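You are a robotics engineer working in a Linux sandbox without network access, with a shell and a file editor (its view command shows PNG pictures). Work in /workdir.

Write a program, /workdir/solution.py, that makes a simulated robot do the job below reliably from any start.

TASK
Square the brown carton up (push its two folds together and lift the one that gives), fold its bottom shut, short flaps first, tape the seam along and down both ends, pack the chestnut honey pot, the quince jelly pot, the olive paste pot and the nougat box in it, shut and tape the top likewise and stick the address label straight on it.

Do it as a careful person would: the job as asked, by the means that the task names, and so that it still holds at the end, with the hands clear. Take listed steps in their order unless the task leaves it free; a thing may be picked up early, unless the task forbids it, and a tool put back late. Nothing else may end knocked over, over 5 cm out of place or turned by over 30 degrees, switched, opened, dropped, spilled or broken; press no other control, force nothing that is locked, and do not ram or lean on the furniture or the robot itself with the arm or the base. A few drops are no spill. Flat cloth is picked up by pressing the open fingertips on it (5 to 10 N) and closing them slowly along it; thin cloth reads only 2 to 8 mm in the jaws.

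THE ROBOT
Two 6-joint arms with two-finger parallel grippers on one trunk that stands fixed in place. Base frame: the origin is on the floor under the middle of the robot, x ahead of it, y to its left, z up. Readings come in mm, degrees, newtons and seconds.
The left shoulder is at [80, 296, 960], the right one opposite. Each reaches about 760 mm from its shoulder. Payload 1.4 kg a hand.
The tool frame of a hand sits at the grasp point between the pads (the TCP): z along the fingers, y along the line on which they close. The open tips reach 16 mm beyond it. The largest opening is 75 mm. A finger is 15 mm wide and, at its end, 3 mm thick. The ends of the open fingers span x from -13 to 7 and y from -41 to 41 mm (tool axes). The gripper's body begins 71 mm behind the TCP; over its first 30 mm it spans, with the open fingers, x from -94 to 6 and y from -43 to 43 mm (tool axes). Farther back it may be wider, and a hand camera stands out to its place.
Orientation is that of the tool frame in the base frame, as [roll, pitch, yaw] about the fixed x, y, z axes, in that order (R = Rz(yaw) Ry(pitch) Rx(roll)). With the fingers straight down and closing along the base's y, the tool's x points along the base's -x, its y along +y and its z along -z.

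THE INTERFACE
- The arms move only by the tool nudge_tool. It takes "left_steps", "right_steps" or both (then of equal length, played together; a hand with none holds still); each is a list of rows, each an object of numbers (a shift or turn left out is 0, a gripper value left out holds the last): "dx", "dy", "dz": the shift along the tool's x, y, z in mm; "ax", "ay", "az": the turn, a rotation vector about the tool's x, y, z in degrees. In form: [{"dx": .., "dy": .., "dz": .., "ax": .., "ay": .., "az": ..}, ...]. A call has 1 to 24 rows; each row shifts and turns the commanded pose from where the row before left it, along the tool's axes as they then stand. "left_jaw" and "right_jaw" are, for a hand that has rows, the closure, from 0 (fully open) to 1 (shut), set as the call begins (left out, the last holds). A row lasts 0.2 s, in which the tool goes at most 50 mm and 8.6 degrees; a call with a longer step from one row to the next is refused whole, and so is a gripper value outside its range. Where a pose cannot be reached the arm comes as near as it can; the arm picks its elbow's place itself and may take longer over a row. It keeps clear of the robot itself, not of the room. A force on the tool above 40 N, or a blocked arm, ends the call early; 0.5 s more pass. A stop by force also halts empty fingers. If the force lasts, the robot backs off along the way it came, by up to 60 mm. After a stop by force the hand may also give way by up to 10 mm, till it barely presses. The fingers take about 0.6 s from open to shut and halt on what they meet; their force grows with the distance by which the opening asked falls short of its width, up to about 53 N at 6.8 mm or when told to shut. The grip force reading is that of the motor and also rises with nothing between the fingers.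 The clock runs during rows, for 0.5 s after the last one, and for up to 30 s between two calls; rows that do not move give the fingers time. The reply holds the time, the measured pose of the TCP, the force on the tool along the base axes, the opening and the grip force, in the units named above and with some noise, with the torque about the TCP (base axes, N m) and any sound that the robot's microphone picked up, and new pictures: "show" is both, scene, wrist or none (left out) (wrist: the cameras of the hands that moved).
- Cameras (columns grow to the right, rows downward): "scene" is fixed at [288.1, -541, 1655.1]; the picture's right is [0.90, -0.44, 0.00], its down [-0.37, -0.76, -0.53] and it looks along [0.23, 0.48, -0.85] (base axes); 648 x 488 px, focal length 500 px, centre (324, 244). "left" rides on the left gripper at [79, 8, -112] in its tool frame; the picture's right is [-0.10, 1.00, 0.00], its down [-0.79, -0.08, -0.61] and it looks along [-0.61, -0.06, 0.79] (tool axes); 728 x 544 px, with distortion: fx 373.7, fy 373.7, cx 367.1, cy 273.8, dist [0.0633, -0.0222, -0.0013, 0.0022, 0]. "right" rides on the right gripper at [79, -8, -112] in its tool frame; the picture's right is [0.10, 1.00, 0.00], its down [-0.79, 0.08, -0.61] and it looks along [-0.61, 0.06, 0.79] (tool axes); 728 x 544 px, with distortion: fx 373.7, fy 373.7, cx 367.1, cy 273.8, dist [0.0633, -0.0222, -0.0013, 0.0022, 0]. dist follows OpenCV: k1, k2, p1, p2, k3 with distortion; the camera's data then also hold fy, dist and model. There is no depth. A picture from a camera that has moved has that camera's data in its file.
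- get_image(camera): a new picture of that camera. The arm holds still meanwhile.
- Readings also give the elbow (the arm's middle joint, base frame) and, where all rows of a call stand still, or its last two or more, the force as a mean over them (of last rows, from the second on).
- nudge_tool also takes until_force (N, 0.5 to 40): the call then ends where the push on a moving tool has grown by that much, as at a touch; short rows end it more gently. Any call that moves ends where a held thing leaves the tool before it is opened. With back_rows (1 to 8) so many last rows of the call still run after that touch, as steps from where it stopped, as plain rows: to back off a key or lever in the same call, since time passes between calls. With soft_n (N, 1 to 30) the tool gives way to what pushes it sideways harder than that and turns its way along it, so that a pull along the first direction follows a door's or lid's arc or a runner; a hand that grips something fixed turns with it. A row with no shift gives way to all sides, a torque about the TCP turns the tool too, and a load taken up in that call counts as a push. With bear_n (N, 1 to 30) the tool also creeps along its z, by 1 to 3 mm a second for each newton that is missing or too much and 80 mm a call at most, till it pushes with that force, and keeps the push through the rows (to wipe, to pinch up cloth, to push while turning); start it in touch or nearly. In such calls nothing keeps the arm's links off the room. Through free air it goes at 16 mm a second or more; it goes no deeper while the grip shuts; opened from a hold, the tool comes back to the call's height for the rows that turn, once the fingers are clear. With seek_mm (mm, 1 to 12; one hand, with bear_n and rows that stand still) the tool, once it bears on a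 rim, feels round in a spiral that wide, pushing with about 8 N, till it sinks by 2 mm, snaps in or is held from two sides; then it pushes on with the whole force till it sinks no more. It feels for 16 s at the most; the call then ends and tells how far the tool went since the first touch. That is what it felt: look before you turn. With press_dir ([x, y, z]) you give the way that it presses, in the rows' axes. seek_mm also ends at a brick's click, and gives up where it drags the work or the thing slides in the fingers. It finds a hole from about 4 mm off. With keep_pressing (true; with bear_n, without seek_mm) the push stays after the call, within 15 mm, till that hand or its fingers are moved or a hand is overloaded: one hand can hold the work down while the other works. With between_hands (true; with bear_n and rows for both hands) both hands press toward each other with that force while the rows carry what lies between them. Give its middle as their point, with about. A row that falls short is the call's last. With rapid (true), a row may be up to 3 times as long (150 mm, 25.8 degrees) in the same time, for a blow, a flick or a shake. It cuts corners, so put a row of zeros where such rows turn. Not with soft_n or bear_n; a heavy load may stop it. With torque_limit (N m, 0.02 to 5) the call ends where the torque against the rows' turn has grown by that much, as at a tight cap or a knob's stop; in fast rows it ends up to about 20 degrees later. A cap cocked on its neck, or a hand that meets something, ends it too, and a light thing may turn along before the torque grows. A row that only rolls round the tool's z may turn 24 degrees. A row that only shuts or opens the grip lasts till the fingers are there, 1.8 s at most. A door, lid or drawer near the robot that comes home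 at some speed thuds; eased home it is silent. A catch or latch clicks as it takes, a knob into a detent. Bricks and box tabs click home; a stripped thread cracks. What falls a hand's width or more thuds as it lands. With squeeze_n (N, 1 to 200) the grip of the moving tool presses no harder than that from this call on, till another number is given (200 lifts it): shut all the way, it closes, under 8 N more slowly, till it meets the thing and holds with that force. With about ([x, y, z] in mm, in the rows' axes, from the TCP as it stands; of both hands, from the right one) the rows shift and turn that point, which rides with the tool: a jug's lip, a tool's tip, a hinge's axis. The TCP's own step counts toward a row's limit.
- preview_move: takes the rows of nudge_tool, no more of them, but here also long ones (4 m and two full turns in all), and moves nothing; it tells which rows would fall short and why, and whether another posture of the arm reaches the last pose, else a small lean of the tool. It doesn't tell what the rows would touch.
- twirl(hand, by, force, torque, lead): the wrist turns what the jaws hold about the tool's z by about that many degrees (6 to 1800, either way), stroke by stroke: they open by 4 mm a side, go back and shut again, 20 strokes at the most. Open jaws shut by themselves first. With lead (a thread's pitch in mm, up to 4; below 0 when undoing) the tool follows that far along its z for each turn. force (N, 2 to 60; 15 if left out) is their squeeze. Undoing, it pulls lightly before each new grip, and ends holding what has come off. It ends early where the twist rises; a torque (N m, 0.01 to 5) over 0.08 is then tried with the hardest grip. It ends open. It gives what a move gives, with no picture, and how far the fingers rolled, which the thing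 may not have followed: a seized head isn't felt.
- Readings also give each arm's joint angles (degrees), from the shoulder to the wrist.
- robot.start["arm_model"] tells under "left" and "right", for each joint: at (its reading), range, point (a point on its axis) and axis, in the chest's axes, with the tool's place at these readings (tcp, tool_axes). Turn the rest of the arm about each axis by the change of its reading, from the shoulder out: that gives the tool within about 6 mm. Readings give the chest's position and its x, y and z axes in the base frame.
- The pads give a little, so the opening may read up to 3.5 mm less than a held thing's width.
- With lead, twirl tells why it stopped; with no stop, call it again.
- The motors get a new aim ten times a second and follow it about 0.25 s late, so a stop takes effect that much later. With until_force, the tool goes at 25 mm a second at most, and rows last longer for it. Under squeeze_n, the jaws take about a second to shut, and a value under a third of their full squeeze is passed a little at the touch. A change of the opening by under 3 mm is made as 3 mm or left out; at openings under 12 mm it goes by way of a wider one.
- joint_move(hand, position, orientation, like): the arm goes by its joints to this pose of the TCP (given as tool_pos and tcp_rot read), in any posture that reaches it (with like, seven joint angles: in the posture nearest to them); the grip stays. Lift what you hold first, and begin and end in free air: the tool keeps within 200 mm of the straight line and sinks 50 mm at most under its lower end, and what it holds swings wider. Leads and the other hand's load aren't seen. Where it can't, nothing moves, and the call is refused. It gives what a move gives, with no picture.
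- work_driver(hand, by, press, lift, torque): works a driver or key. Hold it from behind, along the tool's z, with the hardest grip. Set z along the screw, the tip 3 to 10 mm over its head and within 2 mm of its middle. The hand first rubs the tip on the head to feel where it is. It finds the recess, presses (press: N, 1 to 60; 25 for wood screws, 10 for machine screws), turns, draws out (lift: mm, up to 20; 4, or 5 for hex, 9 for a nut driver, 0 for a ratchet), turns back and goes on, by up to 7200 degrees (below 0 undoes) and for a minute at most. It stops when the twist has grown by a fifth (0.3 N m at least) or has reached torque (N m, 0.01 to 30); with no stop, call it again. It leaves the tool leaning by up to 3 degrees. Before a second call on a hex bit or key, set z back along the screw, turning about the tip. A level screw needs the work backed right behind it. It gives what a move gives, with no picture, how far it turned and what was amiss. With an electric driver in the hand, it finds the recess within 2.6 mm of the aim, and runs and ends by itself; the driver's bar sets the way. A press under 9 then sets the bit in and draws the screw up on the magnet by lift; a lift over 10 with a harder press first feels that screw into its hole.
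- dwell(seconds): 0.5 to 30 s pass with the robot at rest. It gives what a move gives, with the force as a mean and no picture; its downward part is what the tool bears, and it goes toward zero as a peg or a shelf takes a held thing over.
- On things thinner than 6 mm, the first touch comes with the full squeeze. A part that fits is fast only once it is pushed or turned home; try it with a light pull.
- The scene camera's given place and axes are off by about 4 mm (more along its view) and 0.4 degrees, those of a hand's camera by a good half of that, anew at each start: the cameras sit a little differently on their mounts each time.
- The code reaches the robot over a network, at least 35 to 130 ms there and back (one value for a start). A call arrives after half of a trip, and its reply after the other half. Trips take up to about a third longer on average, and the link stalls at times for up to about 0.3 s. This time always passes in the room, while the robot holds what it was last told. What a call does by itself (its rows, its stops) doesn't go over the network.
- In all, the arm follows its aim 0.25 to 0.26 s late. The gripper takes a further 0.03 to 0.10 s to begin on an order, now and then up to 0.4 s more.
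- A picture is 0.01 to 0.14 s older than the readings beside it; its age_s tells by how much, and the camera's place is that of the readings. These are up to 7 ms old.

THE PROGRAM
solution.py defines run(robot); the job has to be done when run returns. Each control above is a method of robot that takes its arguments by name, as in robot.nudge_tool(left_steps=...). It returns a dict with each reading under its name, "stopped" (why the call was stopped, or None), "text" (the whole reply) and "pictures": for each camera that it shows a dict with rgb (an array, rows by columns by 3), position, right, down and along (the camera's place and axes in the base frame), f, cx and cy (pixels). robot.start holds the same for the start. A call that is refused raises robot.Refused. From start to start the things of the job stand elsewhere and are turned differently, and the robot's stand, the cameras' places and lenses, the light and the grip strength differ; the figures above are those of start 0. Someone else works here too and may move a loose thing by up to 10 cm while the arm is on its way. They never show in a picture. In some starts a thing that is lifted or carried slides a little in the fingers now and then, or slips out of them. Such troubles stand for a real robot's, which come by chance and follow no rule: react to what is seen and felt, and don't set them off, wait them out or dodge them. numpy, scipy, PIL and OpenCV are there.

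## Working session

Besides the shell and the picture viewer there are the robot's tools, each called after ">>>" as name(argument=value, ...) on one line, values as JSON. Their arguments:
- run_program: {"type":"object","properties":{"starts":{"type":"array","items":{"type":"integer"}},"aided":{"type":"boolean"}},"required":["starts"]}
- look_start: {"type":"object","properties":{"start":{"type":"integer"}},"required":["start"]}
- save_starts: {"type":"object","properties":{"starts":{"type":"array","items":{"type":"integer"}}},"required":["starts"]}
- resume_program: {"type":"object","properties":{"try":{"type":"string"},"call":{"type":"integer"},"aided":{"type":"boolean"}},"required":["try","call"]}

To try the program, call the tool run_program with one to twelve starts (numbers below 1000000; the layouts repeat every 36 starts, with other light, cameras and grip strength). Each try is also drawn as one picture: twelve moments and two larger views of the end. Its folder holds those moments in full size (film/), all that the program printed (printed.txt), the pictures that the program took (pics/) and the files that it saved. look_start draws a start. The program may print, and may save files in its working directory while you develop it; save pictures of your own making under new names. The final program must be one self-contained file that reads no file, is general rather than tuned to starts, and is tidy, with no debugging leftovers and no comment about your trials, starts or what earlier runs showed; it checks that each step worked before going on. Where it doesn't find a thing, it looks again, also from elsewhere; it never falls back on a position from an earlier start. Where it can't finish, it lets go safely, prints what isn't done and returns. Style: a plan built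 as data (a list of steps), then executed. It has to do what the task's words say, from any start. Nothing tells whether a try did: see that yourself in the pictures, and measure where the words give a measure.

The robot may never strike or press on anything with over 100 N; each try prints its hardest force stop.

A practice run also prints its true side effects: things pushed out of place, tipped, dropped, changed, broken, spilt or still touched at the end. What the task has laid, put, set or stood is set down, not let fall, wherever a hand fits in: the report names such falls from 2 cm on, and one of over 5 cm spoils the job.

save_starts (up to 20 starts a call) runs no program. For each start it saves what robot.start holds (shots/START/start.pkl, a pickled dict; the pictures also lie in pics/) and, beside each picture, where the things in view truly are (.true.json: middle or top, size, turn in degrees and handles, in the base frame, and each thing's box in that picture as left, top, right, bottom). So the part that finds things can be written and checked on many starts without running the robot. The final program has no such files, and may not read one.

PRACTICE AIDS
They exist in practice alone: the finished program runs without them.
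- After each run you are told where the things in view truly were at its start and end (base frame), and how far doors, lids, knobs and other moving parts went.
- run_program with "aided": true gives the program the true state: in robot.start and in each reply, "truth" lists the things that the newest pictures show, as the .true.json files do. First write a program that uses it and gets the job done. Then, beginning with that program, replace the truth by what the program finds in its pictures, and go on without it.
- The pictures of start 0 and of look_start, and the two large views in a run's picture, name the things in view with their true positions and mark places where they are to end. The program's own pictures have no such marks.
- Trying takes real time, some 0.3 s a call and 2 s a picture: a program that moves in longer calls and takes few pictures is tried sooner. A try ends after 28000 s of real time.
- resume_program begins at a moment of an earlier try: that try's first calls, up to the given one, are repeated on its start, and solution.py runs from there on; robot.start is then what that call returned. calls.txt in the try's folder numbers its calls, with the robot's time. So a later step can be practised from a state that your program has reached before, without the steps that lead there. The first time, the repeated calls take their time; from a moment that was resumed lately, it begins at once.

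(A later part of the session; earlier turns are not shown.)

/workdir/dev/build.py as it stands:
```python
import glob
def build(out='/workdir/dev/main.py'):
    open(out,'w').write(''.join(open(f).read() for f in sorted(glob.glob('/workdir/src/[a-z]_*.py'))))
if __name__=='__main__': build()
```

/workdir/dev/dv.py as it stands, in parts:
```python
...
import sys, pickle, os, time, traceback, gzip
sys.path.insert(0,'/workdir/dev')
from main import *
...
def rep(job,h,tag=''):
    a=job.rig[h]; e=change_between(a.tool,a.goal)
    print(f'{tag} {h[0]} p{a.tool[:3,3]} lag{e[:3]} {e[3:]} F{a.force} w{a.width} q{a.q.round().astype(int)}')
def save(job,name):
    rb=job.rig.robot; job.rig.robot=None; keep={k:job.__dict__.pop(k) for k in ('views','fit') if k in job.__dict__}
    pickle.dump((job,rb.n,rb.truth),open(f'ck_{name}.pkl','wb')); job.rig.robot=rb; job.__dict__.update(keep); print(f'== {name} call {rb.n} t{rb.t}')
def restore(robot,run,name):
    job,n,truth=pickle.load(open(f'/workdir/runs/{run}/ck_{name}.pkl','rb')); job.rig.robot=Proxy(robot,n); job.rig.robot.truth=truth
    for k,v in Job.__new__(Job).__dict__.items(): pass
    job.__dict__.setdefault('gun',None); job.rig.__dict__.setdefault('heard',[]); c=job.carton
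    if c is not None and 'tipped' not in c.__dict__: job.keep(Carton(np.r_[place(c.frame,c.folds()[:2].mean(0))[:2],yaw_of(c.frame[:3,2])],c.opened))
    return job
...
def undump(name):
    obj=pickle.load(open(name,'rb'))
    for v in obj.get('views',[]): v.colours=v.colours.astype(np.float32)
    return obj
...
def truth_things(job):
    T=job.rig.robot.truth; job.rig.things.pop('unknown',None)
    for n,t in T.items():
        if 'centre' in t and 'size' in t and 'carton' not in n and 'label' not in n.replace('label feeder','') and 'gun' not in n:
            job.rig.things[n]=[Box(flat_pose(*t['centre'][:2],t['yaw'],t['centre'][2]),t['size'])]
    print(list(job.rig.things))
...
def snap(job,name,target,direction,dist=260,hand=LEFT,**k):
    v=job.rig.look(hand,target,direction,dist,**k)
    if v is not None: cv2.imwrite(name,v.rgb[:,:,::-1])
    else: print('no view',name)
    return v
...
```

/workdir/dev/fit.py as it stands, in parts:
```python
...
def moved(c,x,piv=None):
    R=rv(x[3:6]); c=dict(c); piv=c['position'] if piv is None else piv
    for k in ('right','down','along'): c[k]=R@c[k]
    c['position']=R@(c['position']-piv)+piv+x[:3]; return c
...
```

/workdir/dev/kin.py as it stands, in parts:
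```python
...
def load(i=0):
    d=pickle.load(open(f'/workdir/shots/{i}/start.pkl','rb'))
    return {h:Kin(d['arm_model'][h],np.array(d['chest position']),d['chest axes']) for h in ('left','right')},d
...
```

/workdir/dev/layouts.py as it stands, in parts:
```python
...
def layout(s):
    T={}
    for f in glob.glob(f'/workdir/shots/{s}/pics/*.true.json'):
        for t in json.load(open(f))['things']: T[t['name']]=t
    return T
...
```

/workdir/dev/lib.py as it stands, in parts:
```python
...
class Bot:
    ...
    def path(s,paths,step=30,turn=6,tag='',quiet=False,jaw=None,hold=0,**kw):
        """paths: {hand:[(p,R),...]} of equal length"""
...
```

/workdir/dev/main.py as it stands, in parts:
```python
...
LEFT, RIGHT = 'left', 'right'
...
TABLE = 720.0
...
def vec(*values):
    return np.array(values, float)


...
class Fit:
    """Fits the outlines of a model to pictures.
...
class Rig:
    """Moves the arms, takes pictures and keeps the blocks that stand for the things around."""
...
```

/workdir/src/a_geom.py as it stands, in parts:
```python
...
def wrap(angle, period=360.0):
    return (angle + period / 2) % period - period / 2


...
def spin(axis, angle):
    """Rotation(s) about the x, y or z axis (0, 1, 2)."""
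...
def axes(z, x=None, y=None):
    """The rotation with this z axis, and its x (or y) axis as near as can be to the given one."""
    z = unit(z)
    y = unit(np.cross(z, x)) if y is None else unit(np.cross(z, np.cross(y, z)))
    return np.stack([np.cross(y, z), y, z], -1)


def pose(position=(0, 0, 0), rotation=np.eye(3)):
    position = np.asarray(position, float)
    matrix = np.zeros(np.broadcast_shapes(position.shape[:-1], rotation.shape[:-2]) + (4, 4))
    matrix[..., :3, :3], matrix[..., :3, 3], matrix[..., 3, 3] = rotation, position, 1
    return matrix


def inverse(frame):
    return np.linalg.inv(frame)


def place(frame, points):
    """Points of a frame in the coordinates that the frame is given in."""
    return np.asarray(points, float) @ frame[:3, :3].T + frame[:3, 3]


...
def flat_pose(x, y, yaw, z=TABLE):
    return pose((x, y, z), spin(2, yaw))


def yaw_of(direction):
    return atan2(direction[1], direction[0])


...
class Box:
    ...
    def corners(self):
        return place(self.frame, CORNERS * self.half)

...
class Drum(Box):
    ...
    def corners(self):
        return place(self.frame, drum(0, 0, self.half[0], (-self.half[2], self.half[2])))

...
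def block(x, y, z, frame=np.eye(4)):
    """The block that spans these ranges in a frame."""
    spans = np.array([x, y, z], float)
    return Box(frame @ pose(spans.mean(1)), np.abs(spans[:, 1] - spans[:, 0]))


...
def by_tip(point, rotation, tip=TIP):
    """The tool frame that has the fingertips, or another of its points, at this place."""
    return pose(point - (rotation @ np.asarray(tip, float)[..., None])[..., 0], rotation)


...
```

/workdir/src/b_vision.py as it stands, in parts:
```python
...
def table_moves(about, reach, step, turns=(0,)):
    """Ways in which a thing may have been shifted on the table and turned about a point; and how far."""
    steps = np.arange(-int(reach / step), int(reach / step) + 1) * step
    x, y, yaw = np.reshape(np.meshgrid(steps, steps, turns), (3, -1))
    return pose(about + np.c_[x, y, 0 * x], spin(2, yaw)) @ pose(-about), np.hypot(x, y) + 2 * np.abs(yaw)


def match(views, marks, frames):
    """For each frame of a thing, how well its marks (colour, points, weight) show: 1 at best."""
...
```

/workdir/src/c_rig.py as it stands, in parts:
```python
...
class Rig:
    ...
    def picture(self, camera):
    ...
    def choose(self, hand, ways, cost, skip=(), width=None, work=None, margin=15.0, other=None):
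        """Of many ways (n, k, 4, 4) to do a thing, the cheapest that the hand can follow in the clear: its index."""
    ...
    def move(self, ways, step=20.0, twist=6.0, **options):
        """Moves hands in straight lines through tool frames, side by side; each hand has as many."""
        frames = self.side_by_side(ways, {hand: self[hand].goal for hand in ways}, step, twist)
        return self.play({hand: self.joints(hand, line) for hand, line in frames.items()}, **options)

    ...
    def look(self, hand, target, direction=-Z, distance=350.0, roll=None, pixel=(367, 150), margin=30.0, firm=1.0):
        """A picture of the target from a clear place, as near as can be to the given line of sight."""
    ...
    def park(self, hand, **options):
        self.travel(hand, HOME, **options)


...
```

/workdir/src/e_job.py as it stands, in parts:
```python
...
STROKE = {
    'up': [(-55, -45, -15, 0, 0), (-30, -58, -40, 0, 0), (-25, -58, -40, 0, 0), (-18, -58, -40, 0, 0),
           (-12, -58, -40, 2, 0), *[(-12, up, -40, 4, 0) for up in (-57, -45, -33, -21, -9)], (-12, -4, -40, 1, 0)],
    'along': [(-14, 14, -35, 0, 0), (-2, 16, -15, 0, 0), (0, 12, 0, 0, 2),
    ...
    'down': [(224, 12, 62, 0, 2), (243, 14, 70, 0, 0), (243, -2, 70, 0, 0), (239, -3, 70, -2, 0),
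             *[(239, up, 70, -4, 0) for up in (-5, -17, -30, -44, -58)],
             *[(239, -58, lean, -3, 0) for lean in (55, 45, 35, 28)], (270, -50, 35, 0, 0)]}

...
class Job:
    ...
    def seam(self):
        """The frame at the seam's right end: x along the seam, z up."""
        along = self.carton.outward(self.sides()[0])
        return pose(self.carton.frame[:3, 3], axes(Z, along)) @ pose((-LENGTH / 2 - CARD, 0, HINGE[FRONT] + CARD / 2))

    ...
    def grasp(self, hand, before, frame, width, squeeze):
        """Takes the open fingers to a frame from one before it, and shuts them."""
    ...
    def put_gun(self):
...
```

View /workdir/v/a.png

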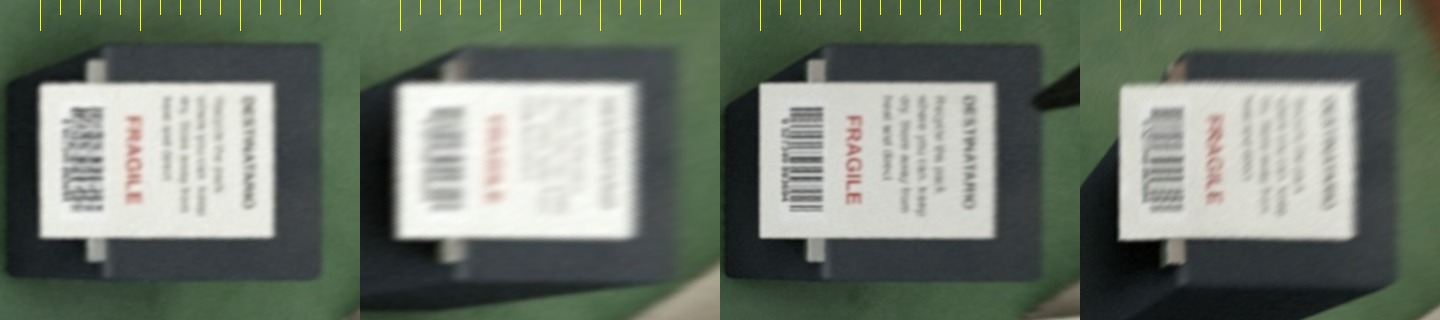

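```bash
cd /workdir; python - <<'E'
p='src/d_things.py'; s=open(p).read()
s+='''

# ---------------------------------------------------------------- the label

# Own axes: from the middle of the edge that stands out of the feeder, x along the label, z up.
LABEL_HEIGHT = 75.0
LABEL = block((0, 115), (-38, 38), (-0.2, 0))
FEEDER = [block((33, 142), (-59, 59), (-LABEL_HEIGHT, -1)), block((24, 33), (-50, 50), (-6, -1))]


def spot_label(views):
    """The frame of the label on its feeder; None if it does not show."""
    middle = vec(560, 100, TABLE + LABEL_HEIGHT)
    frames = table_moves(middle, 330, 8, range(-56, 57, 8))[0] @ pose(middle - 70 * X)
    around = [(x, y, 0) for x in (50, 75, 100, 128) for y in (-49, 49)] + [(128, y, 0) for y in (-20, 20)]
    score = match(views, [('white', [(x, y, 0) for x in (8, 40, 75, 105) for y in (-30, 30)], 0.5), ('dark', around, 0.5)],
                  frames)
    if score.max() < 0.6:
        return None
    guess = frames[score.argmax()]
    fit = Fit(lambda v: {'white': [LABEL.moved(flat_pose(*v)).corners()]}, [*guess[:2, 3], yaw_of(guess[:3, 0]), middle[2]],
              (12, 12, 6, 2), views, 16, gap=7)
    return flat_pose(*fit.values) if fit.quality > 0.5 else None
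'''
open(p,'w').write(s)
p='src/e_job.py'; s=open(p).read()
s=s.replace("""(-30, -58, -40, 0, 0), (-25, -58, -40, 0, 0), (-18, -58, -40, 0, 0),
           (-12, -58, -40, 2, 0), *[(-12, up, -40, 4, 0) for up in (-57, -45, -33, -21, -9)]""","""(-30, -47, -40, 0, 0), (-25, -47, -40, 0, 0), (-18, -47, -40, 0, 0),
           (-12, -47, -40, 2, 0), *[(-12, up, -40, 4, 0) for up in (-46, -33, -21, -9)]""")
s=s.replace("(-5, -17, -30, -44, -58)","(-5, -17, -31, -45)").replace("(239, -58, lean, -3, 0)","(239, -45, lean, -3, 0)").replace("(270, -50, 35, 0, 0)","(270, -37, 35, 0, 0)")
open(p,'w').write(s)
E
python dev/build.py; cd dev; cat > t20.py <<'E'
from dv import *
from layouts import layout
o=undump('/workdir/runs/068_start5/v.pkl'); t=time.time(); F=spot_label(o['views']); print(F[:3,3],yaw_of(F[:3,0]),time.time()-t)
for s in range(36):
    st=pickle.load(open(f'/workdir/shots/{s}/start.pkl','rb'))
    class R:
        start=st
        def get_image(camera): return st
    rig=Rig(R); F=spot_label([rig.picture('scene')]); l=layout(s)['address label']
    print(s,None if F is None else np.r_[place(F,[57,0,0])-l['centre'],wrap(yaw_of(F[:3,0])-90-l['yaw'])].round().astype(int),end=' ')
E
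python t20.py
```

```text
[544.8 152.8 795.6] -29.258341796544403 1.070476770401001
0 None 1 [-3 -9  0  0] 2 [-4 11  0  0] 3 None 4 None 5 [-1  1  0 -2] 6 [0 7 0 2] 7 [-166   29    0   24] 8 [5 4 0 0] 9 None 10 [ 1 -2  0  2] 11 [-4  2  0  0] 12 None 13 [ 3 10  0 -1] 14 [-4  7  0  0] 15 None 16 None 17 None 18 [  0 -14   0   0] 19 [ -9 -26   0 -77] 20 [-12  -2   0   0] 21 None 22 None 23 [ 3 -8  0  0] 24 [-2  3  0 -1] 25 [-7 -4  0  0] 26 None 27 None 28 [-1 -1  0  0] 29 [-3 -3  0  3] 30 [-418  268    0   32] 31 None 32 [ -4  20   0 -85] 33 None 34 None 35 None 
```

```bash
cd /workdir; cat > solution.py <<'E'
import sys; sys.path.insert(0,'/workdir/dev')
from dv import *
def lab(job,tag,cams=('scene',)):
    vs=[job.rig.picture(c) for c in cams]; t=job.rig.robot.truth.get('address label',{}); print(tag,job.rig.robot.n,{k:v for k,v in t.items() if k not in('box','name')},job.rig[LEFT].force,job.rig[LEFT].width); return vs
def run(robot):
    job=restore(robot,'071_start5','taped'); rig=job.rig; seam=job.seam()
    job.put_gun(); rig.park(RIGHT)
    snap(job,'e1.png',place(seam,(0,0,-40)),seam[:3,0]-Z,260,RIGHT); snap(job,'e2.png',place(seam,(227,0,-40)),-seam[:3,0]-Z,260)
    rig.park(RIGHT)
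    views=[rig.look(LEFT,vec(580,135,795),d,250) for d in (vec(.5,0,-1),vec(1,-.5,-.7))]
    F=spot_label(views) if robot.start else flat_pose(545,153,-29,795); print(F[:3,3],yaw_of(F[:3,0])); job.label=F
    rig.things.pop('label feeder',None); rig.things['feeder']=[b.moved(F) for b in FEEDER]; save(job,'label')
    n=3000; r=rig.random; dip,sw,flip=r.uniform(0,12,n),r.uniform(-30,30,n),r.choice([-1,1],n)
    R=F[:3,:3]@spin(2,sw)@spin(1,dip)@axes(np.tile(X,(n,1)),y=np.outer(flip,Z))
    W=np.stack([by_tip(place(F,(x,0,z)),R) for x,z in ((-25,0),(15,0),(-10,8),(-40,60))],1)
    k=rig.choose(LEFT,W,dip+.3*abs(sw),['feeder'],20); print(rig.chosen,dip[k],sw[k],flip[k]); way=W[k]
    job.grasp(LEFT,way[0],way[1],24,30); rep(job,LEFT); job.label_in_hand=inverse(rig[LEFT].tool)@F
    snap(job,'a.png',place(F,(30,0,0)),vec(.3,1,-.6),280,RIGHT); lab(job,'pinched',(LEFT,)); save(job,'pinched')
    for i,f in enumerate(way[2:]):
        rig.move({LEFT:f},step=5); v=lab(job,'pull',(RIGHT,LEFT)); cv2.imwrite(f'b{i}.png',np.hstack([w.rgb[:,:,::-1] for w in v]))
    save(job,'pulled')
E
python dev/dry.py | cut -c1-200
```

```text
[545. 153. 795.] -29.000000000000004
== label call 741 t0
[14.3 48.3 15.6] 10.541606972258823 -16.75781653786521 -1
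pinched 747 {'centre': [601.0, 128.0, 795.0], 'size': [76.0, 114.0, 0.0], 'yaw': -119.0, 'tilt': 0, 'foot_top_z': [794.0, 796.0]} [0 0 0] 0.0
== pinched call 747 t0
pull 750 {'centre': [601.0, 128.0, 795.0], 'size': [76.0, 114.0, 0.0], 'yaw': -119.0, 'tilt': 0, 'foot_top_z': [794.0, 796.0]} [0 0 0] 0.0
pull 753 {'centre': [601.0, 128.0, 795.0], 'size': [76.0, 114.0, 0.0], 'yaw': -119.0, 'tilt': 0, 'foot_top_z': [794.0, 796.0]} [0 0 0] 0.0
== pulled call 753 t0
DRY OK 1.2
```

>>> resume_program(try="071_start5", call=724, aided=true)

```text
start 5: the program crashed; ended at 1263 s after 20 calls; force stops 3, the hardest at 48 N; side effects: none; picture: runs/072_start5/film.png
truly, at the start (base frame, mm): brown carton middle [368.0, -72.0, 722.0], turned -85.0 degrees; chestnut honey pot middle [424.0, 147.0, 753.0], turned -100.0 degrees; brown carton inside top [324.0, -76.0, 803.0], turned -85.0 degrees; quince jelly pot middle [435.0, 317.0, 753.0], turned -91.0 degrees; olive paste pot middle [496.0, 233.0, 753.0], turned 62.0 degrees; nougat box middle [328.0, 273.0, 755.0], turned -130.0 degrees; address label middle [591.0, 113.0, 795.0], turned -116.0 degrees; brown carton left bottom flap middle [279.0, -49.0, 728.0], turned to 0.0 degrees (shut 90.0, open 0.0); brown carton front bottom flap middle [277.0, -79.0, 722.0], turned to 0.0 degrees (shut 90.0, open 0.0); brown carton left wall middle [366.0, -42.0, 728.0], turned to 2.0 degrees (shut 90.0, open 0.0); brown carton left top flap middle [453.0, -35.0, 728.0], turned to 0.0 degrees (shut 90.0, open 0.0); brown carton back bottom flap middle [290.0, -239.0, 731.0], turned to 0.0 degrees (shut 90.0, open 0.0); brown carton front top flap middle [459.0, -65.0, 722.0], turned to 0.0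 degrees (shut 90.0, open 0.0); brown carton back wall middle [381.0, -232.0, 731.0], turned to 178.0 degrees (shut 90.0, open 0.0); brown carton right bottom flap middle [296.0, -269.0, 725.0], turned to -0.0 degrees (shut 90.0, open 0.0); brown carton right wall middle [383.0, -262.0, 725.0], turned to 2.0 degrees (shut 90.0, open 0.0)
truly, at the end (base frame, mm): brown carton middle [586.0, 56.0, 851.0], turned 153.0 degrees; chestnut honey pot middle [440.0, 173.0, 753.0], turned -119.0 degrees; brown carton inside top [547.0, -22.0, 882.0], turned 153.0 degrees; quince jelly pot middle [435.0, 317.0, 753.0], turned -91.0 degrees; olive paste pot middle [496.0, 233.0, 753.0], turned 62.0 degrees; nougat box middle [328.0, 273.0, 755.0], turned -130.0 degrees; red tape gun middle [500.0, -257.0, 749.0], turned 4.0 degrees; brown carton back bottom flap middle [524.0, -108.0, 915.0], turned to -0.0 degrees (shut 90.0, open 0.0); brown carton front bottom flap middle [582.0, 48.0, 942.0], turned to -6.8 degrees (shut 90.0, open 0.0); brown carton back top flap middle [520.0, -115.0, 748.0], turned to -57.2 degrees (shut 90.0, open 0.0); brown carton back wall middle [530.0, -95.0, 825.0], turned to 83.9 degrees (shut 90.0, open 0.0); brown carton right bottom flap middle [482.0, 9.0, 911.0], turned to 49.7 degrees (shut 90.0, open 0.0); brown carton right wall middle [458.0, 30.0, 838.0], turned to 96.1 degrees (shut 90.0, open 0.0); brown carton left bottom flap middle [642.0, -78.0, 923.0], turned to 15.6 degrees (shut 90.0, open 0.0); brown carton left wall middle [658.0, -69.0, 838.0], turned to 96.1 degrees (shut 90.0, open 0.0); brown carton left top flap middle [637.0, -49.0, 763.0], turned to 44.2 degrees (shut 90.0, open 0.0)
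truly, parts that move: brown carton left bottom flap turns from 90 (shut) to 0 (open) degrees: 0 at the start, -1.8 to 82.9 on the way, 15.6 at the end; brown carton front bottom flap turns from 90 (shut) to 0 (open) degrees: 0 at the start, -18.3 to 3.7 on the way, -6.8 at the end; brown carton left wall turns from 90 (shut) to 0 (open) degrees: 2 at the start, 2 to 128 on the way, 96.1 at the end; brown carton left top flap turns from 90 (shut) to 0 (open) degrees: 0 at the start, 0 to 75.5 on the way, 44.2 at the end; brown carton back bottom flap turns from 90 (shut) to 0 (open) degrees: 0 at the start, -9.6 to 2.4 on the way, -0 at the end; brown carton front top flap turns from 90 (shut) to 0 (open) degrees: 0 at the start, -2.3 to 20 on the way, 7.5 at the end; brown carton back wall turns from 90 (shut) to 0 (open) degrees: 178 at the start, 52 to 178 on the way, 83.9 at the end; brown carton right bottom flap turns from 90 (shut) to 0 (open) degrees: -0 at the start, -0.1 to 104.2 on the way, 49.7 at the end
  #725 right hand out of reach, approached as far as the arm can: row 2 (row 2: joint 4 at its end (1 is at the shoulder); short by 13.0 mm and 1.0 degrees)
  #726 right hand out of reach, approached as far as the arm can: row 6 (row 6: joint 4 at its end (1 is at the shoulder); short by 9.0 mm and 2.0 degrees)
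  #727 right hand out of reach, approached as far as the arm can: row 1 (row 1: joint 4 at its end (1 is at the shoulder); short by 8.0 mm and 3.0 degrees)
  #728 right hand out of reach, approached as far as the arm can: row 1 (row 1: joint 4 at its end (1 is at the shoulder); short by 5.0 mm and 2.0 degrees)
  #729 right hand out of reach, approached as far as the arm can: row 2 (row 2: joint 4 at its end (1 is at the shoulder); short by 6.0 mm and 3.0 degrees)
  #732 right hand out of reach, approached as far as the arm can: row 3 (row 3: joint 4 at its end (1 is at the shoulder); short by 16.0 mm and 6.0 degrees)
  #734 right hand out of reach, approached as far as the arm can: row 2 (row 2: joint 4 at its end (1 is at the shoulder); short by 19.0 mm and 0.0 degrees)
  #735 right hand out of reach, approached as far as the arm can: row 2 (row 2: joint 4 at its end (1 is at the shoulder); short by 12.0 mm and 4.0 degrees)
  #736 right hand out of reach, approached as far as the arm can: row 1 (row 1: joint 4 at its end (1 is at the shoulder); short by 8.0 mm and 3.0 degrees)
  #738 left hand out of reach, approached as far as the arm can: row 1 (row 1: joint 4 at its end (1 is at the shoulder); short by 12.0 mm and 2.0 degrees)
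  #740 right hand out of reach, approached as far as the arm can: row 11 (row 11: joint 4 at its end (1 is at the shoulder); short by 17.0 mm and 7.0 degrees
  #741 left hand out of reach, approached as far as the arm can: row 3 (row 3: joint 4 at its end (1 is at the shoulder); short by 10.0 mm and 4.0 degrees)
Traceback (most recent call last):
  File "solution.py", line 11, in run
    F=spot_label(views) if robot.start else flat_pose(545,153,-29,795); print(F[:3,3],yaw_of(F[:3,0])); job.label=F
                                                                              ~^^^^^^
TypeError: 'NoneType' object is not subscriptable
```

```bash
cd /workdir; for r in 022 030 039 047 049; do echo "=== $r"; tail -n +3 runs/${r}_start5/solution.py; echo '--'; cut -c1-170 runs/${r}_start5/printed.txt | head -32; done
```

```text
=== 022
def run(robot):
    job=restore(robot,'021_start5','survey'); rig=job.rig; truth_things(job)
    P,t,l=spot_of(job)
    R,c=tilts(rig,3000,-Z,.5)
    a=P(185,10,732.5); b=a+t*70
    ways=np.stack([by_tip(p,R) for p in (a+Z*30,a,b)],1)
    k=rig.choose(LEFT,ways,c,skip=('carton','table'),width=0); print(rig.chosen); W=ways[k]
    rig.travel(LEFT,W[0],jaws={LEFT:0}); rig.move({LEFT:shifted(W[1],Z*7)}); print(rig.touch({LEFT:-Z},20)); rep(job,LEFT,'touch'); print('tip',place(rig[LEFT].tool,TIP))
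    p0=place(rig[LEFT].tool,TIP)
    rig.shift(LEFT,t*72,step=10); rep(job,LEFT,'drag')
    d=place(rig[LEFT].tool,TIP)-p0; d[2]=0
    vs=state(job,'dragged',cams=('scene',))
    v=rig.look(RIGHT,P(250,-40,730),X*.3-Z,300)
    f=Fit(flat_shape,job.carton.spot()+np.r_[d[:2],0],(10,10,4),[v]+vs,24); print(f.values,f.quality,job.carton.spot()+np.r_[d[:2],0])
    job.keep(Carton.lying(*f.values)); save(job,'dragged')
    P,t,l=spot_of(job)
    for tilt in (40,35,30,25,20):
      for sg in (1,-1):
        z=t*sin(tilt)-Z*cos(tilt); up=t*cos(tilt)+Z*sin(tilt)
        R=axes(z,y=up*sg); T=by_tip(P(255,-145,724),R,vec(-1,-sg*20,15))
        print(tilt,sg,end=' '); check(job,RIGHT,T,skip=('table','carton'),w=40)
--
['carton', 'chestnut honey pot', 'quince jelly pot', 'olive paste pot', 'nougat box', 'label feeder']
(np.float64(17.174889827189546), np.float64(86.8830758679618), np.float64(15.217739580040824))
['left']
touch l p[ 373.2 -145.9  745.3] lag[ 2.1  0.1 -8.9] [ 0.2 -0.6  0.5] F[-0.8  2.6 12. ] w0.0 q[ 50  61  70  35  92 100]
tip [ 376.8 -147.6  730.8]
drag l p[ 446.4 -149.2  746.3] lag[ 0.7  9.  -9.9] [ 2.5 -0.3  0.1] F[-6.6  3.5  5.1] w0.0 q[44 74 43 46 90 95]
dragged #54 | bB0 fB0 lB0 C[432, -80, 722] y-82 t0 lw2 bT0 fT0 lT0
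[426.1 -81.3   8.1] 0.9702970297029703 [436.6 -77.3   4.4]
== dragged call 56 t90.4
40 1 right [ -0.  37. 177. -73.  85.  84.] -2 6
40 -1 right [ 34.  32. 174. -62. 106. -69.] 1 3
35 1 right [  1.  26. 174. -54.  86.  84.] 1 24
35 -1 right [ 32.  24. 171. -47. 103. -70.] 4 20
30 1 right [  1.  20. 170. -39.  87.  84.] 5 43
30 -1 right [ 30.  20. 167. -34. 100. -70.] 8 36
25 1 right [  2.  17. 165. -26.  87.  84.] 10 46
25 -1 right [ 29.  18. 162. -23.  98. -71.] 13 27
20 1 right [  2.  17. 160. -16.  88.  85.] 15 40
20 -1 right [ 27.  18. 157. -13.  96. -72.] 18 19
=== 030
def run(robot):
    job=restore(robot,'022_start5','dragged'); rig=job.rig
    rig.things['gun']=[Box(flat_pose(481,-507,15,749),(307,135,58))]
    P,t,l=spot_of(job); rig.shift(LEFT,Z*50)
    n=3000; tilt=rig.random.uniform(20,50,n); sw=rig.random.uniform(-25,25,n); sg=rig.random.choice([-1,1],n)
    d=spin(2,sw)@t; z=d*sin(tilt)[:,None]-Z*cos(tilt)[:,None]; R=axes(z,y=t*sg[:,None])
    low=np.stack([np.full(n,-1.),-sg*3.,np.full(n,15.)],1)
    at=lambda s,u,zz:pose(P(s,u,zz)-np.einsum('nij,nj->ni',R,low),R)
    W=np.stack([at(146,u,zz) for u,zz in ((-143,760),(-143,726.5),(-120,726.5))],1)
    x,y,yaw=job.carton.spot(); rig.things['sweep']=[block((-118,130),(-270,180),(770,890),flat_pose(x,y,yaw,0))]
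    k=rig.choose(LEFT,W,abs(tilt-42)+abs(sw),skip=('carton','table'),width=0); print(rig.chosen,tilt[k],sw[k],sg[k]); W=W[k]; del rig.things['sweep']
    rig.travel(LEFT,W[0],jaws={LEFT:0},margin=15); rig.move({LEFT:W[1]}); rig.settle({LEFT:W[1]},1)
    rig.shift(LEFT,t*23,step=6)
    rig.shift(LEFT,-Z*14,step=3); rep(job,LEFT,'pin'); print(place(rig[LEFT].tool,low[k]))
    v=rig.look(RIGHT,P(300,-40,730),-Z,300)
    f=Fit(flat_shape,job.carton.spot()+np.r_[t[:2]*10,0],(10,10,4),[v],24); print(f.values,f.quality)
    job.keep(Carton.lying(*f.values)); save(job,'pinned')
    P,t,l=spot_of(job)
    tilt=rig.random.uniform(10,50,n); sw=rig.random.uniform(-50,35,n)
    d=spin(2,sw)@l; z=d*sin(tilt)[:,None]-Z*cos(tilt)[:,None]; R=axes(z,y=l*sg[:,None]); 
    W=np.stack([at(s,-100,zz) for s,zz in ((395,760),(395,723),(377,723),(220,865),(150,850))],1)
    k=rig.choose(RIGHT,W,abs(tilt-40)+.3*abs(sw),skip=('carton','table'),width=0); print(rig.chosen,tilt[k],sw[k],sg[k]); W=W[k]
    rig.travel(RIGHT,W[0],jaws={RIGHT:0},margin=15); rig.move({RIGHT:W[1]}); rig.settle({RIGHT:W[1]},1); rep(job,RIGHT,'low')
    rig.shift(RIGHT,l*8); print(rig.touch({RIGHT:l},30)); rep(job,RIGHT,'in'); save(job,'atfold')
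    G=rig[RIGHT].goal
    for phi in (0,5,10,20,35,55,75,90):
        rig.move({RIGHT:shifted(G,l*(160*(1-cos(phi))+12*cos(phi))+Z*(160*sin(phi)-phi*.1))},step=6); rep(job,RIGHT,str(phi)); state(job,str(phi))
    rep(job,LEFT); save(job,'raised')
--
[51.5  7.8 43.1] 34.07907451408836 -13.51911019795169 1
pin l p[ 309.7 -130.3  734.2] lag[-0.7 -1.1 -9.8] [-1.   1.3 -0.2] F[-4.3  1.9 10.5] w0.0 q[ 71  64  72  29 123 -13]
[ 316.3 -132.3  720.6]
[440.7 -80.    4.8] 0.972972972972973
== pinned call 65 t104.2
[29.1 14.9 26.6] 19.214040481645604 17.8371383645773 1
low r p[ 366.1 -374.8  737.2] lag[-0.2 -2.1 -0.4] [-0.5 -0.   0.6] F[-0.7 -0.1 -0.1] w0.0 q[-19  48 101  45  76 -24]
['right']
in r p[ 362.7 -356.7  735.7] lag[1.1 5.2 1.1] [ 1.  -0.2 -1. ] F[ 3.2 -4.8 -0.6] w0.0 q[-15  46 104  43  77 -22]
== atfold call 77 t117.3
0 r p[ 363.2 -353.2  735.6] lag[-0.3 13.6  1.3] [ 3.2  0.4 -1.9] F[ 2.4 -7.6  2.4] w0.0 q[-14  45 105  41  79 -21]
0 #79 | bB0 fB-0 lB0 C[451, -76, 722] y-85 t0 lw2 bT0 fT0 lT0
5 r p[ 369.5 -350.7  744.9] lag[-6.7 11.7  5.4] [ 3.2  1.8 -1.6] F[ 3.3 -3.8 -2.4] w0.0 q[-13  44 105  41  78 -20]
5 #81 | bB0 fB-0 lB0 C[453, -71, 722] y-84 t0 lw4 bT0 fT0 lT0
10 r p[ 369.7 -349.6  757.3] lag[-7.1 12.3  6.3] [ 3.2  1.8 -1.6] F[ 1.4 -2.9 -3.1] w0.0 q[-13  42 105  43  78 -20]
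10 #83 | bB0 fB-0 lB0 C[453, -71, 722] y-84 t0 lw9 bT0 fT0 lT0
20 r p[ 369.1 -343.3  782.8] lag[-7.  12.6  6.8] [ 3.4  2.1 -1.7] F[ 1.2 -5.1 -3. ] w0.0 q[-12  37 105  47  78 -19]
20 #85 | bB-0 fB-0 lB0 C[453, -71, 722] y-84 t0 lw18 bT0 fT0 lT0
35 r p[ 367.8 -325.   820.2] lag[-7.2 12.1  4.9] [ 3.   2.2 -1.5] F[ 2.5 -4.1 -0.7] w0.0 q[ -9  32 104  53  77 -16]
35 #87 | bB-0 fB-0 lB0 rB2 C[453, -70, 722] y-84 t0 lw33 bT0 lT0
55 r p[ 360.  -288.7  857.7] lag[-2.5 12.   4.7] [ 3.3  1.1 -1.3] F[ 1.8 -4.6  1. ] w0.0 q[ -3  26 104  59  77 -10]
55 #89 | bB-0 fB2 lB0 C[452, -69, 724] y-84 t2 lw52 bT0 lT0
75 r p[ 353.  -238.   882.5] lag[0.7 7.7 1.4] [ 2.1  0.  -1.1] F[-0.6 -4.2  1.4] w0.0 q[  4  23 102  62  74  -2]
75 #91 | bB-0 fB3 lB0 rB4 C[452, -69, 724] y-84 t3 lw74 bT0 rT-0
90 r p[ 350.2 -198.2  884.9] lag[0.2 6.1 2.9] [ 1.8  0.1 -0.8] F[-0.7 -3.1 -2.1] w0.0 q[ 11  23 102  60  73   5]
90 #93 | bB-0 fB1 lB0 rB4 C[453, -69, 723] y-84 t1 lw88 bT0 rT-0
 l p[ 312.5 -126.   734.2] lag[-3.4 -5.4 -9.8] [-2.   2.1 -0.4] F[-0.7  0.8  7.2] w0.0 q[ 70  64  72  30 124 -14]
== raised call 93 t132.0
=== 039
def run(robot):
    job=restore(robot,'037_start5','standing'); rig=job.rig; truth_things(job)
    v=rig.picture('scene'); a,b=v.on_level([[357,218],[465,358]],TABLE); print(a,b)
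    rig.things['leaflet']=[block((0,200),(-215,215),(0,120),flat_pose(*((a+b)/2)[:2],yaw_of(a-b)-90)),block((50,150),(-215,215),(120,280),flat_pose(*((a+b)/2)[:2],yaw_of(a-b)-90))]
    job.keep(Carton((439,-22,-9),51))
    vs=[rig.look(RIGHT,job.carton.frame[:3,3],unit(X+Y*.4-Z*1.2),380),v]; job.measure(vs,shear=6,flaps=3); cs(job); save(job,'lying')
    c=job.carton; n=4000; best=[]
    for wall in (RIGHT_END,LEFT_END):
        G,sl,al=job.pinches(c,BOTTOM,wall,n); yaw=rig.random.uniform(-180,180,n); spot=np.array([390,-150])
        E0=c.changed(spot=(0,0,0),tipped=90).frame; E=pose(np.r_[spot,0],spin(2,yaw))@E0
        W=np.stack([c.frame@G@pose(-Z*45),c.frame@G,pose(Z*60)@c.frame@G,pose(Z*40)@E@G,E@G,E@G@pose(-Z*45)],1)
        q,room=rig[RIGHT].reach(W); ok=room.min(1)>5
        try:
            k0=rig.clearance(RIGHT,q[ok,:2],('carton',),30,c.boxes()).min(1); cost=.3*abs(wrap(yaw[ok],180))+3*np.maximum(15-k0,0)+3*np.maximum(15-room[ok].min(1),0)+1e3*(k0<0); k=np.where(ok)[0][cost.argmin()]
            print(wall,ok.sum(),cost.min(),sl[k],al[k],yaw[k],q[k,1],q[k,4]); best.append((cost.min(),W[k],c.changed(spot=np.r_[spot,yaw[k]],tipped=90)))
        except ValueError: pass
    _,W,end=min(best,key=lambda b:b[0]); h=RIGHT
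    rig.travel(h,W[0],jaws={h:30},margin=15); rig.settle({h:W[0]}); rig.move({h:W[1]},step=10); rig.settle({h:W[1]}); rep(job,h,'at')
    rig.grip(h,0,hold=5,squeeze_n=30); rep(job,h,'shut'); state(job)
    rig.move({h:W[2]},step=10); rep(job,h,'up'); rig.shift(h,-Z*15,step=5); rep(job,h,'down'); rig.shift(h,Z*15,step=5); rep(job,h,'up'); state(job); save(job,'lifted')
    rig[h].load=c.balls(W[1]); del rig.things['carton']
    rig.travel(h,W[3],step=22,twist=6,margin=15); rep(job,h,'turned'); state(job)
    rig.move({h:W[4]},step=6); rep(job,h,'set'); state(job); rig[h].load=np.zeros((0,4)); job.keep(end)
    rig.grip(h,30,hold=4); rig.move({h:W[5]}); rig.park(h)
    vs=[rig.look(RIGHT,job.carton.frame[:3,3],unit(X*.3+Y*.5-Z),420)]+state(job,'up'); job.measure(vs,shear=8,flaps=3,reach=36); cs(job); save(job,'standing'); sheet(job,vs,'a.png')
--
['carton', 'chestnut honey pot', 'quince jelly pot', 'olive paste pot', 'nougat box', 'label feeder', 'gun']
[710.6 -30.8 720. ] [ 704.1 -433.8  720. ]
 fit [440.2 -23.6  -8.9] o51 B[0 0 0 1] T[ 0  0 -1  1] q1.00/75
== lying call 164 t245.1
3 1 1110.7288157279836 -61.77835865302242 -22.5855252707184 -162.24604075833324 [  7.8   3.5 167.8 -32.1  67.   37.1] [ 76.   34.6  93.3  64.1 150.3 -75. ]
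1 507 29.542763602742706 60.40506100366565 27.453381579977318 -165.1737205035394 [  63.9   30.7  138.7  -34.   107.4 -103.8] [ 38.1 -11.6 133.8  19.8 140.1  43.7]
at r p[340.4  36.5 808.3] lag[-0.9  1.8  0.6] [-0.2 -0.1  0.6] F[-0.5 -1.7  0.7] w30.4 q[  64   31  139  -34  108 -104]
shut r p[341.2  36.4 808.6] lag[-1.7  2.   0.3] [0.1 0.2 0.3] F[-0.4 -0.4 -0.4] w2.9 q[  64   31  139  -34  107 -104]
 #171 | bB-1 fB1 lB0 rB4 lw50 bT-5 fT-1 lT4 rT-0
up r p[341.4  36.7 867.3] lag[-1.2 -0.8  0.4] [-0.4  0.3 -0. ] F[-0.1  0.1 -2.6] w2.9 q[  64   18  137  -20  107 -104]
down r p[340.5  34.8 853.3] lag[-0.3  1.  -0.6] [ 0.6  0.  -0.1] F[-0.4 -0.2  2.5] w2.9 q[  64   20  138  -22  107 -104]
up r p[340.5  35.3 866.2] lag[-0.3  0.6  1.5] [ 0.1  0.3 -0.1] F[-0.3  0.1 -3.5] w2.9 q[  64   18  137  -20  107 -104]
 #175 | bB-3 fB1 lB1 rB4 lw66 bT-5 fT-1 lT8
== lifted call 175 t262.0
turned r p[ 375.7 -197.5  996.7] lag[4.  0.  2.8] [ 0.3 -1.5 -0.3] F[-0.7 -0.4  1.3] w2.9 q[ 38 -14 126  32 139  44]
 #178 | bB-4 fB1 lB-1 rB4 C[501, -132, 885] y80 t88 lw77 bT-5 fT-0 lT9
set r p[ 379.1 -198.2  959.7] lag[ 0.6  0.7 -0.2] [ 0.3 -0.3 -0. ] F[-0.9  1.   2.6] w2.9 q[ 38 -12 134  20 140  44]
 #180 | bB-4 fB1 lB-1 rB4 C[503, -132, 853] y82 t90 lw74 bT-5 fT-0 lT9
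up #186 | bB-1 fB1 lB-1 rB4 C[502, -133, 851] y82 t90 lw74 bT-5 lT9
 fit [ 404.6 -133.3 -174.2] o60 B[ 0  1 -1  0] T[ 0  0 -1  1] q0.44/38
== standing call 186 t285.5
=== 047
def run(robot):
    job=restore(robot,'039_start5','lifted'); rig=job.rig; h=RIGHT
    G=flat_pose(481,-507,15,749)@pose((141,-50.5,0)); rig.things['gun']=gun_boxes(G)
    c=job.carton; g=inverse(shifted(c.frame,60*Z))@rig[h].goal; wall=LEFT_END
    end=c.changed(spot=(0,0,-148),tipped=90,opened=74); end=end.changed(spot=end.spot+np.r_[vec(420,-120)-end.frame[:2,3],0])
    flap=lambda s:s.boxes()[4+wall].frame
    g=inverse(shifted(flap(c),60*Z))@rig[h].goal; E=flap(end)@g; print(rig[h].reach(E),E[:3,2])
    rig[h].load=c.balls(shifted(rig[h].goal,-60*Z)); del rig.things['carton']
    rig.travel(h,shifted(E,40*Z),step=22,twist=6,margin=15); state(job,'air'); rig.move({h:E},step=6); rig[h].load=np.zeros((0,4)); job.keep(end); state(job,'set'); save(job,'set')
    for a in (10,20,30,40,48):
        s=end.folded(BOTTOM,{wall:a}); rig.move({h:flap(s)@g},step=6,twist=3); print(a,rig[h].force,tq(job,h),change_between(rig[h].tool,rig[h].goal),end=''); state(job)
    rig.robot.dwell(seconds=4); rig.move({h:flap(end.folded(BOTTOM,{wall:27}))@g},step=6,twist=3)
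    rig.grip(h,30,hold=4); rig.move({h:rig[h].goal@pose(-50*Z)}); job.keep(end.folded(BOTTOM,{wall:27}).opened_to(90,wall)); rig.park(h)
    vs=[rig.look(RIGHT,job.carton.frame[:3,3],unit(X*.3+Y*.5-Z),420)]+state(job,'up'); job.measure(vs,shear=5,flaps=4,reach=36); cs(job); save(job,'locked'); sheet(job,vs,'a.png')
--
(array([ 10. , -10.1, 137.9,  -7.3,  84.8,  -3.1]), np.float64(37.1383984162519)) [ 0.8  0.2 -0.5]
air #178 | bB-4 fB1 lB-2 rB4 C[503, -103, 886] y121 t88 lw74 bT-5 fT-1 lT9
set #180 | bB-3 fB1 lB-1 rB4 C[502, -101, 853] y125 t90 lw71 fT-1 lT9
== set call 180 t274.4
10 [ 1.4 -2.4  5.7] [ 4.5 11.2  2.9] [-1.8 -6.1 -2.7 -3.2  0.2 -0.3] #182 | bB-2 fB0 lB5 rB4 C[500, -91, 857] y128 t91 lw68 fT-1 lT9
20 [-1.7 -2.3  4. ] [6.  9.2 1.1] [-4.1 -7.3 -6.6 -3.9  1.5  0.1] #184 | bB-2 fB-3 lB14 rB4 C[505, -89, 863] y128 t93 lw67 fT-2 lT9
30 [-1. -6. 20.] [15.3 36.9  9.7] [-10.4 -19.9 -19.6 -10.5   3.8  -1. ] #186 | bB-1 fB-4 lB14 rB4 C[517, -69, 880] y130 t97 lw65 fT-2 lT9
40 [-2.8 -2.5 18.5] [16.2 34.7  8.4] [ -6.5 -25.8  -8.6 -11.5   2.   -2.3] #188 | bB0 fB-6 lB17 rB4 C[513, -50, 873] y129 t103 lw62 fT-2 lT9
48 [-0.5  0.2  4.3] [ 5.6  5.5 -1.3] [-3.4 -7.1 -1.6 -4.7  1.3 -0.4] #190 | bB-9 fB-6 lB42 rB4 C[523, -75, 857] y116 t94 lw80 bT-25 lT11
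up #198 | bB-1 fB-3 lB22 rB4 C[503, -95, 851] y121 t92 lw77 bT-22 lT11
 fit [ 427.6 -133.1 -150.8] o81 B[ 0 26 -3  1] T[-1  5 -1  1] q0.62/56
== locked call 198 t300.0
=== 049
def run(robot):
    job=restore(robot,'047_start5','set'); rig=job.rig; h=RIGHT
    rig.grip(h,30,hold=4); rig.move({h:rig[h].goal@pose(-50*Z)})
    job.find_carton([RIGHT],shear=8,flaps=3,reach=30); cs(job); state(job); save(job,'standing')
    c=job.carton; wall=c.wall_toward(-Y); sq=c.opened_to(92,(wall+2)%4)
    states=[c,c,sq]+[sq.folded(BOTTOM,{wall:a}) for a in (12,24,36,48)]
    O,cost=job.pinches(states,BOTTOM,wall)
    k=rig.choose(h,O,cost,('carton',),20,in_turn([s.boxes() for s in states])); W=O[k]; print(rig.chosen,W[1,:3,3],W[1,:3,2])
    job.pinch(h,W[1]); state(job,'pinched')
    for k in range(2,len(states)):
        rig.move({h:W[k]},step=6,twist=3); print(k,rig[h].force,tq(job,h),end=''); state(job)
    rig.robot.dwell(seconds=4); rig.move({h:W[4]},step=6,twist=3)
    rig.grip(h,30,hold=4); rig.move({h:rig[h].goal@pose(-50*Z)}); job.keep(states[4])
    job.find_carton([RIGHT],shear=2,flaps=4); cs(job); state(job); save(job,'locked'); sheet(job,job.views,'b.png')
--
 fit [ 436.6 -141.7 -150.9] o73 B[0 1 0 1] T[ 0  4 -5  1] q0.85/70
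 #186 | bB-1 fB1 lB0 rB4 C[511, -96, 851] y120 t90 lw76 bT-6 lT9
== standing call 186 t281.6
[14.9 11.2 12.5] [ 442.1 -226.8  959.5] [ 0.2  0.  -1. ]
pinched #192 | bB-1 fB1 lB0 rB4 C[514, -99, 851] y118 t90 lw74 bT-5 lT9
2 [4.9 0.7 0.9] [ 0.1 -0.5 -0.6] #194 | bB-1 fB1 lB0 rB4 C[464, -119, 852] y110 t90 lw82 bT-2 lT9
3 [-0.9 -1.   0. ] [1.5 1.6 0.4] #196 | bB-1 fB1 lB9 rB4 C[460, -113, 853] y111 t90 lw82 bT-2 lT9
4 [ 0.3 -0.6  2.9] [2.6 1.7 1.1] #198 | bB-1 fB-0 lB21 rB4 C[459, -112, 852] y111 t90 lw83 bT-2 lT9
5 [-3.4 -1.8  1.1] [ 3.3 -0.4  1.9] #200 | bB-1 fB-2 lB33 rB4 C[461, -112, 851] y111 t90 lw82 bT-3 lT9
6 [-2.5 -1.3  2.5] [2.9 1.5 1.5] #202 | bB-1 fB-3 lB46 rB4 C[464, -112, 851] y110 t90 lw84 bT-3 fT1 lT9
 fit [ 383.9 -140.7 -161.6] o86 B[-1 25 -2  2] T[-1  7 -4  1] q0.87/72
 #210 | bB-1 fB-2 lB24 rB4 C[465, -120, 851] y108 t90 lw84 bT-3 rT1
== locked call 210 t315.1
```

```bash
cd /workdir; python - <<'E'
import cv2,numpy as np
ims=[]
for s in range(36):
    im=cv2.resize(cv2.imread(f'shots/{s}/pics/000_scene.png'),(259,195),interpolation=cv2.INTER_AREA); cv2.putText(im,str(s),(3,15),0,.55,(0,255,255)); ims.append(im)
cv2.imwrite('v/b.png',np.vstack([np.hstack(ims[i:i+6]) for i in range(0,36,6)]))
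E
cd dev; python layouts.py
```

```text
(no output)
```

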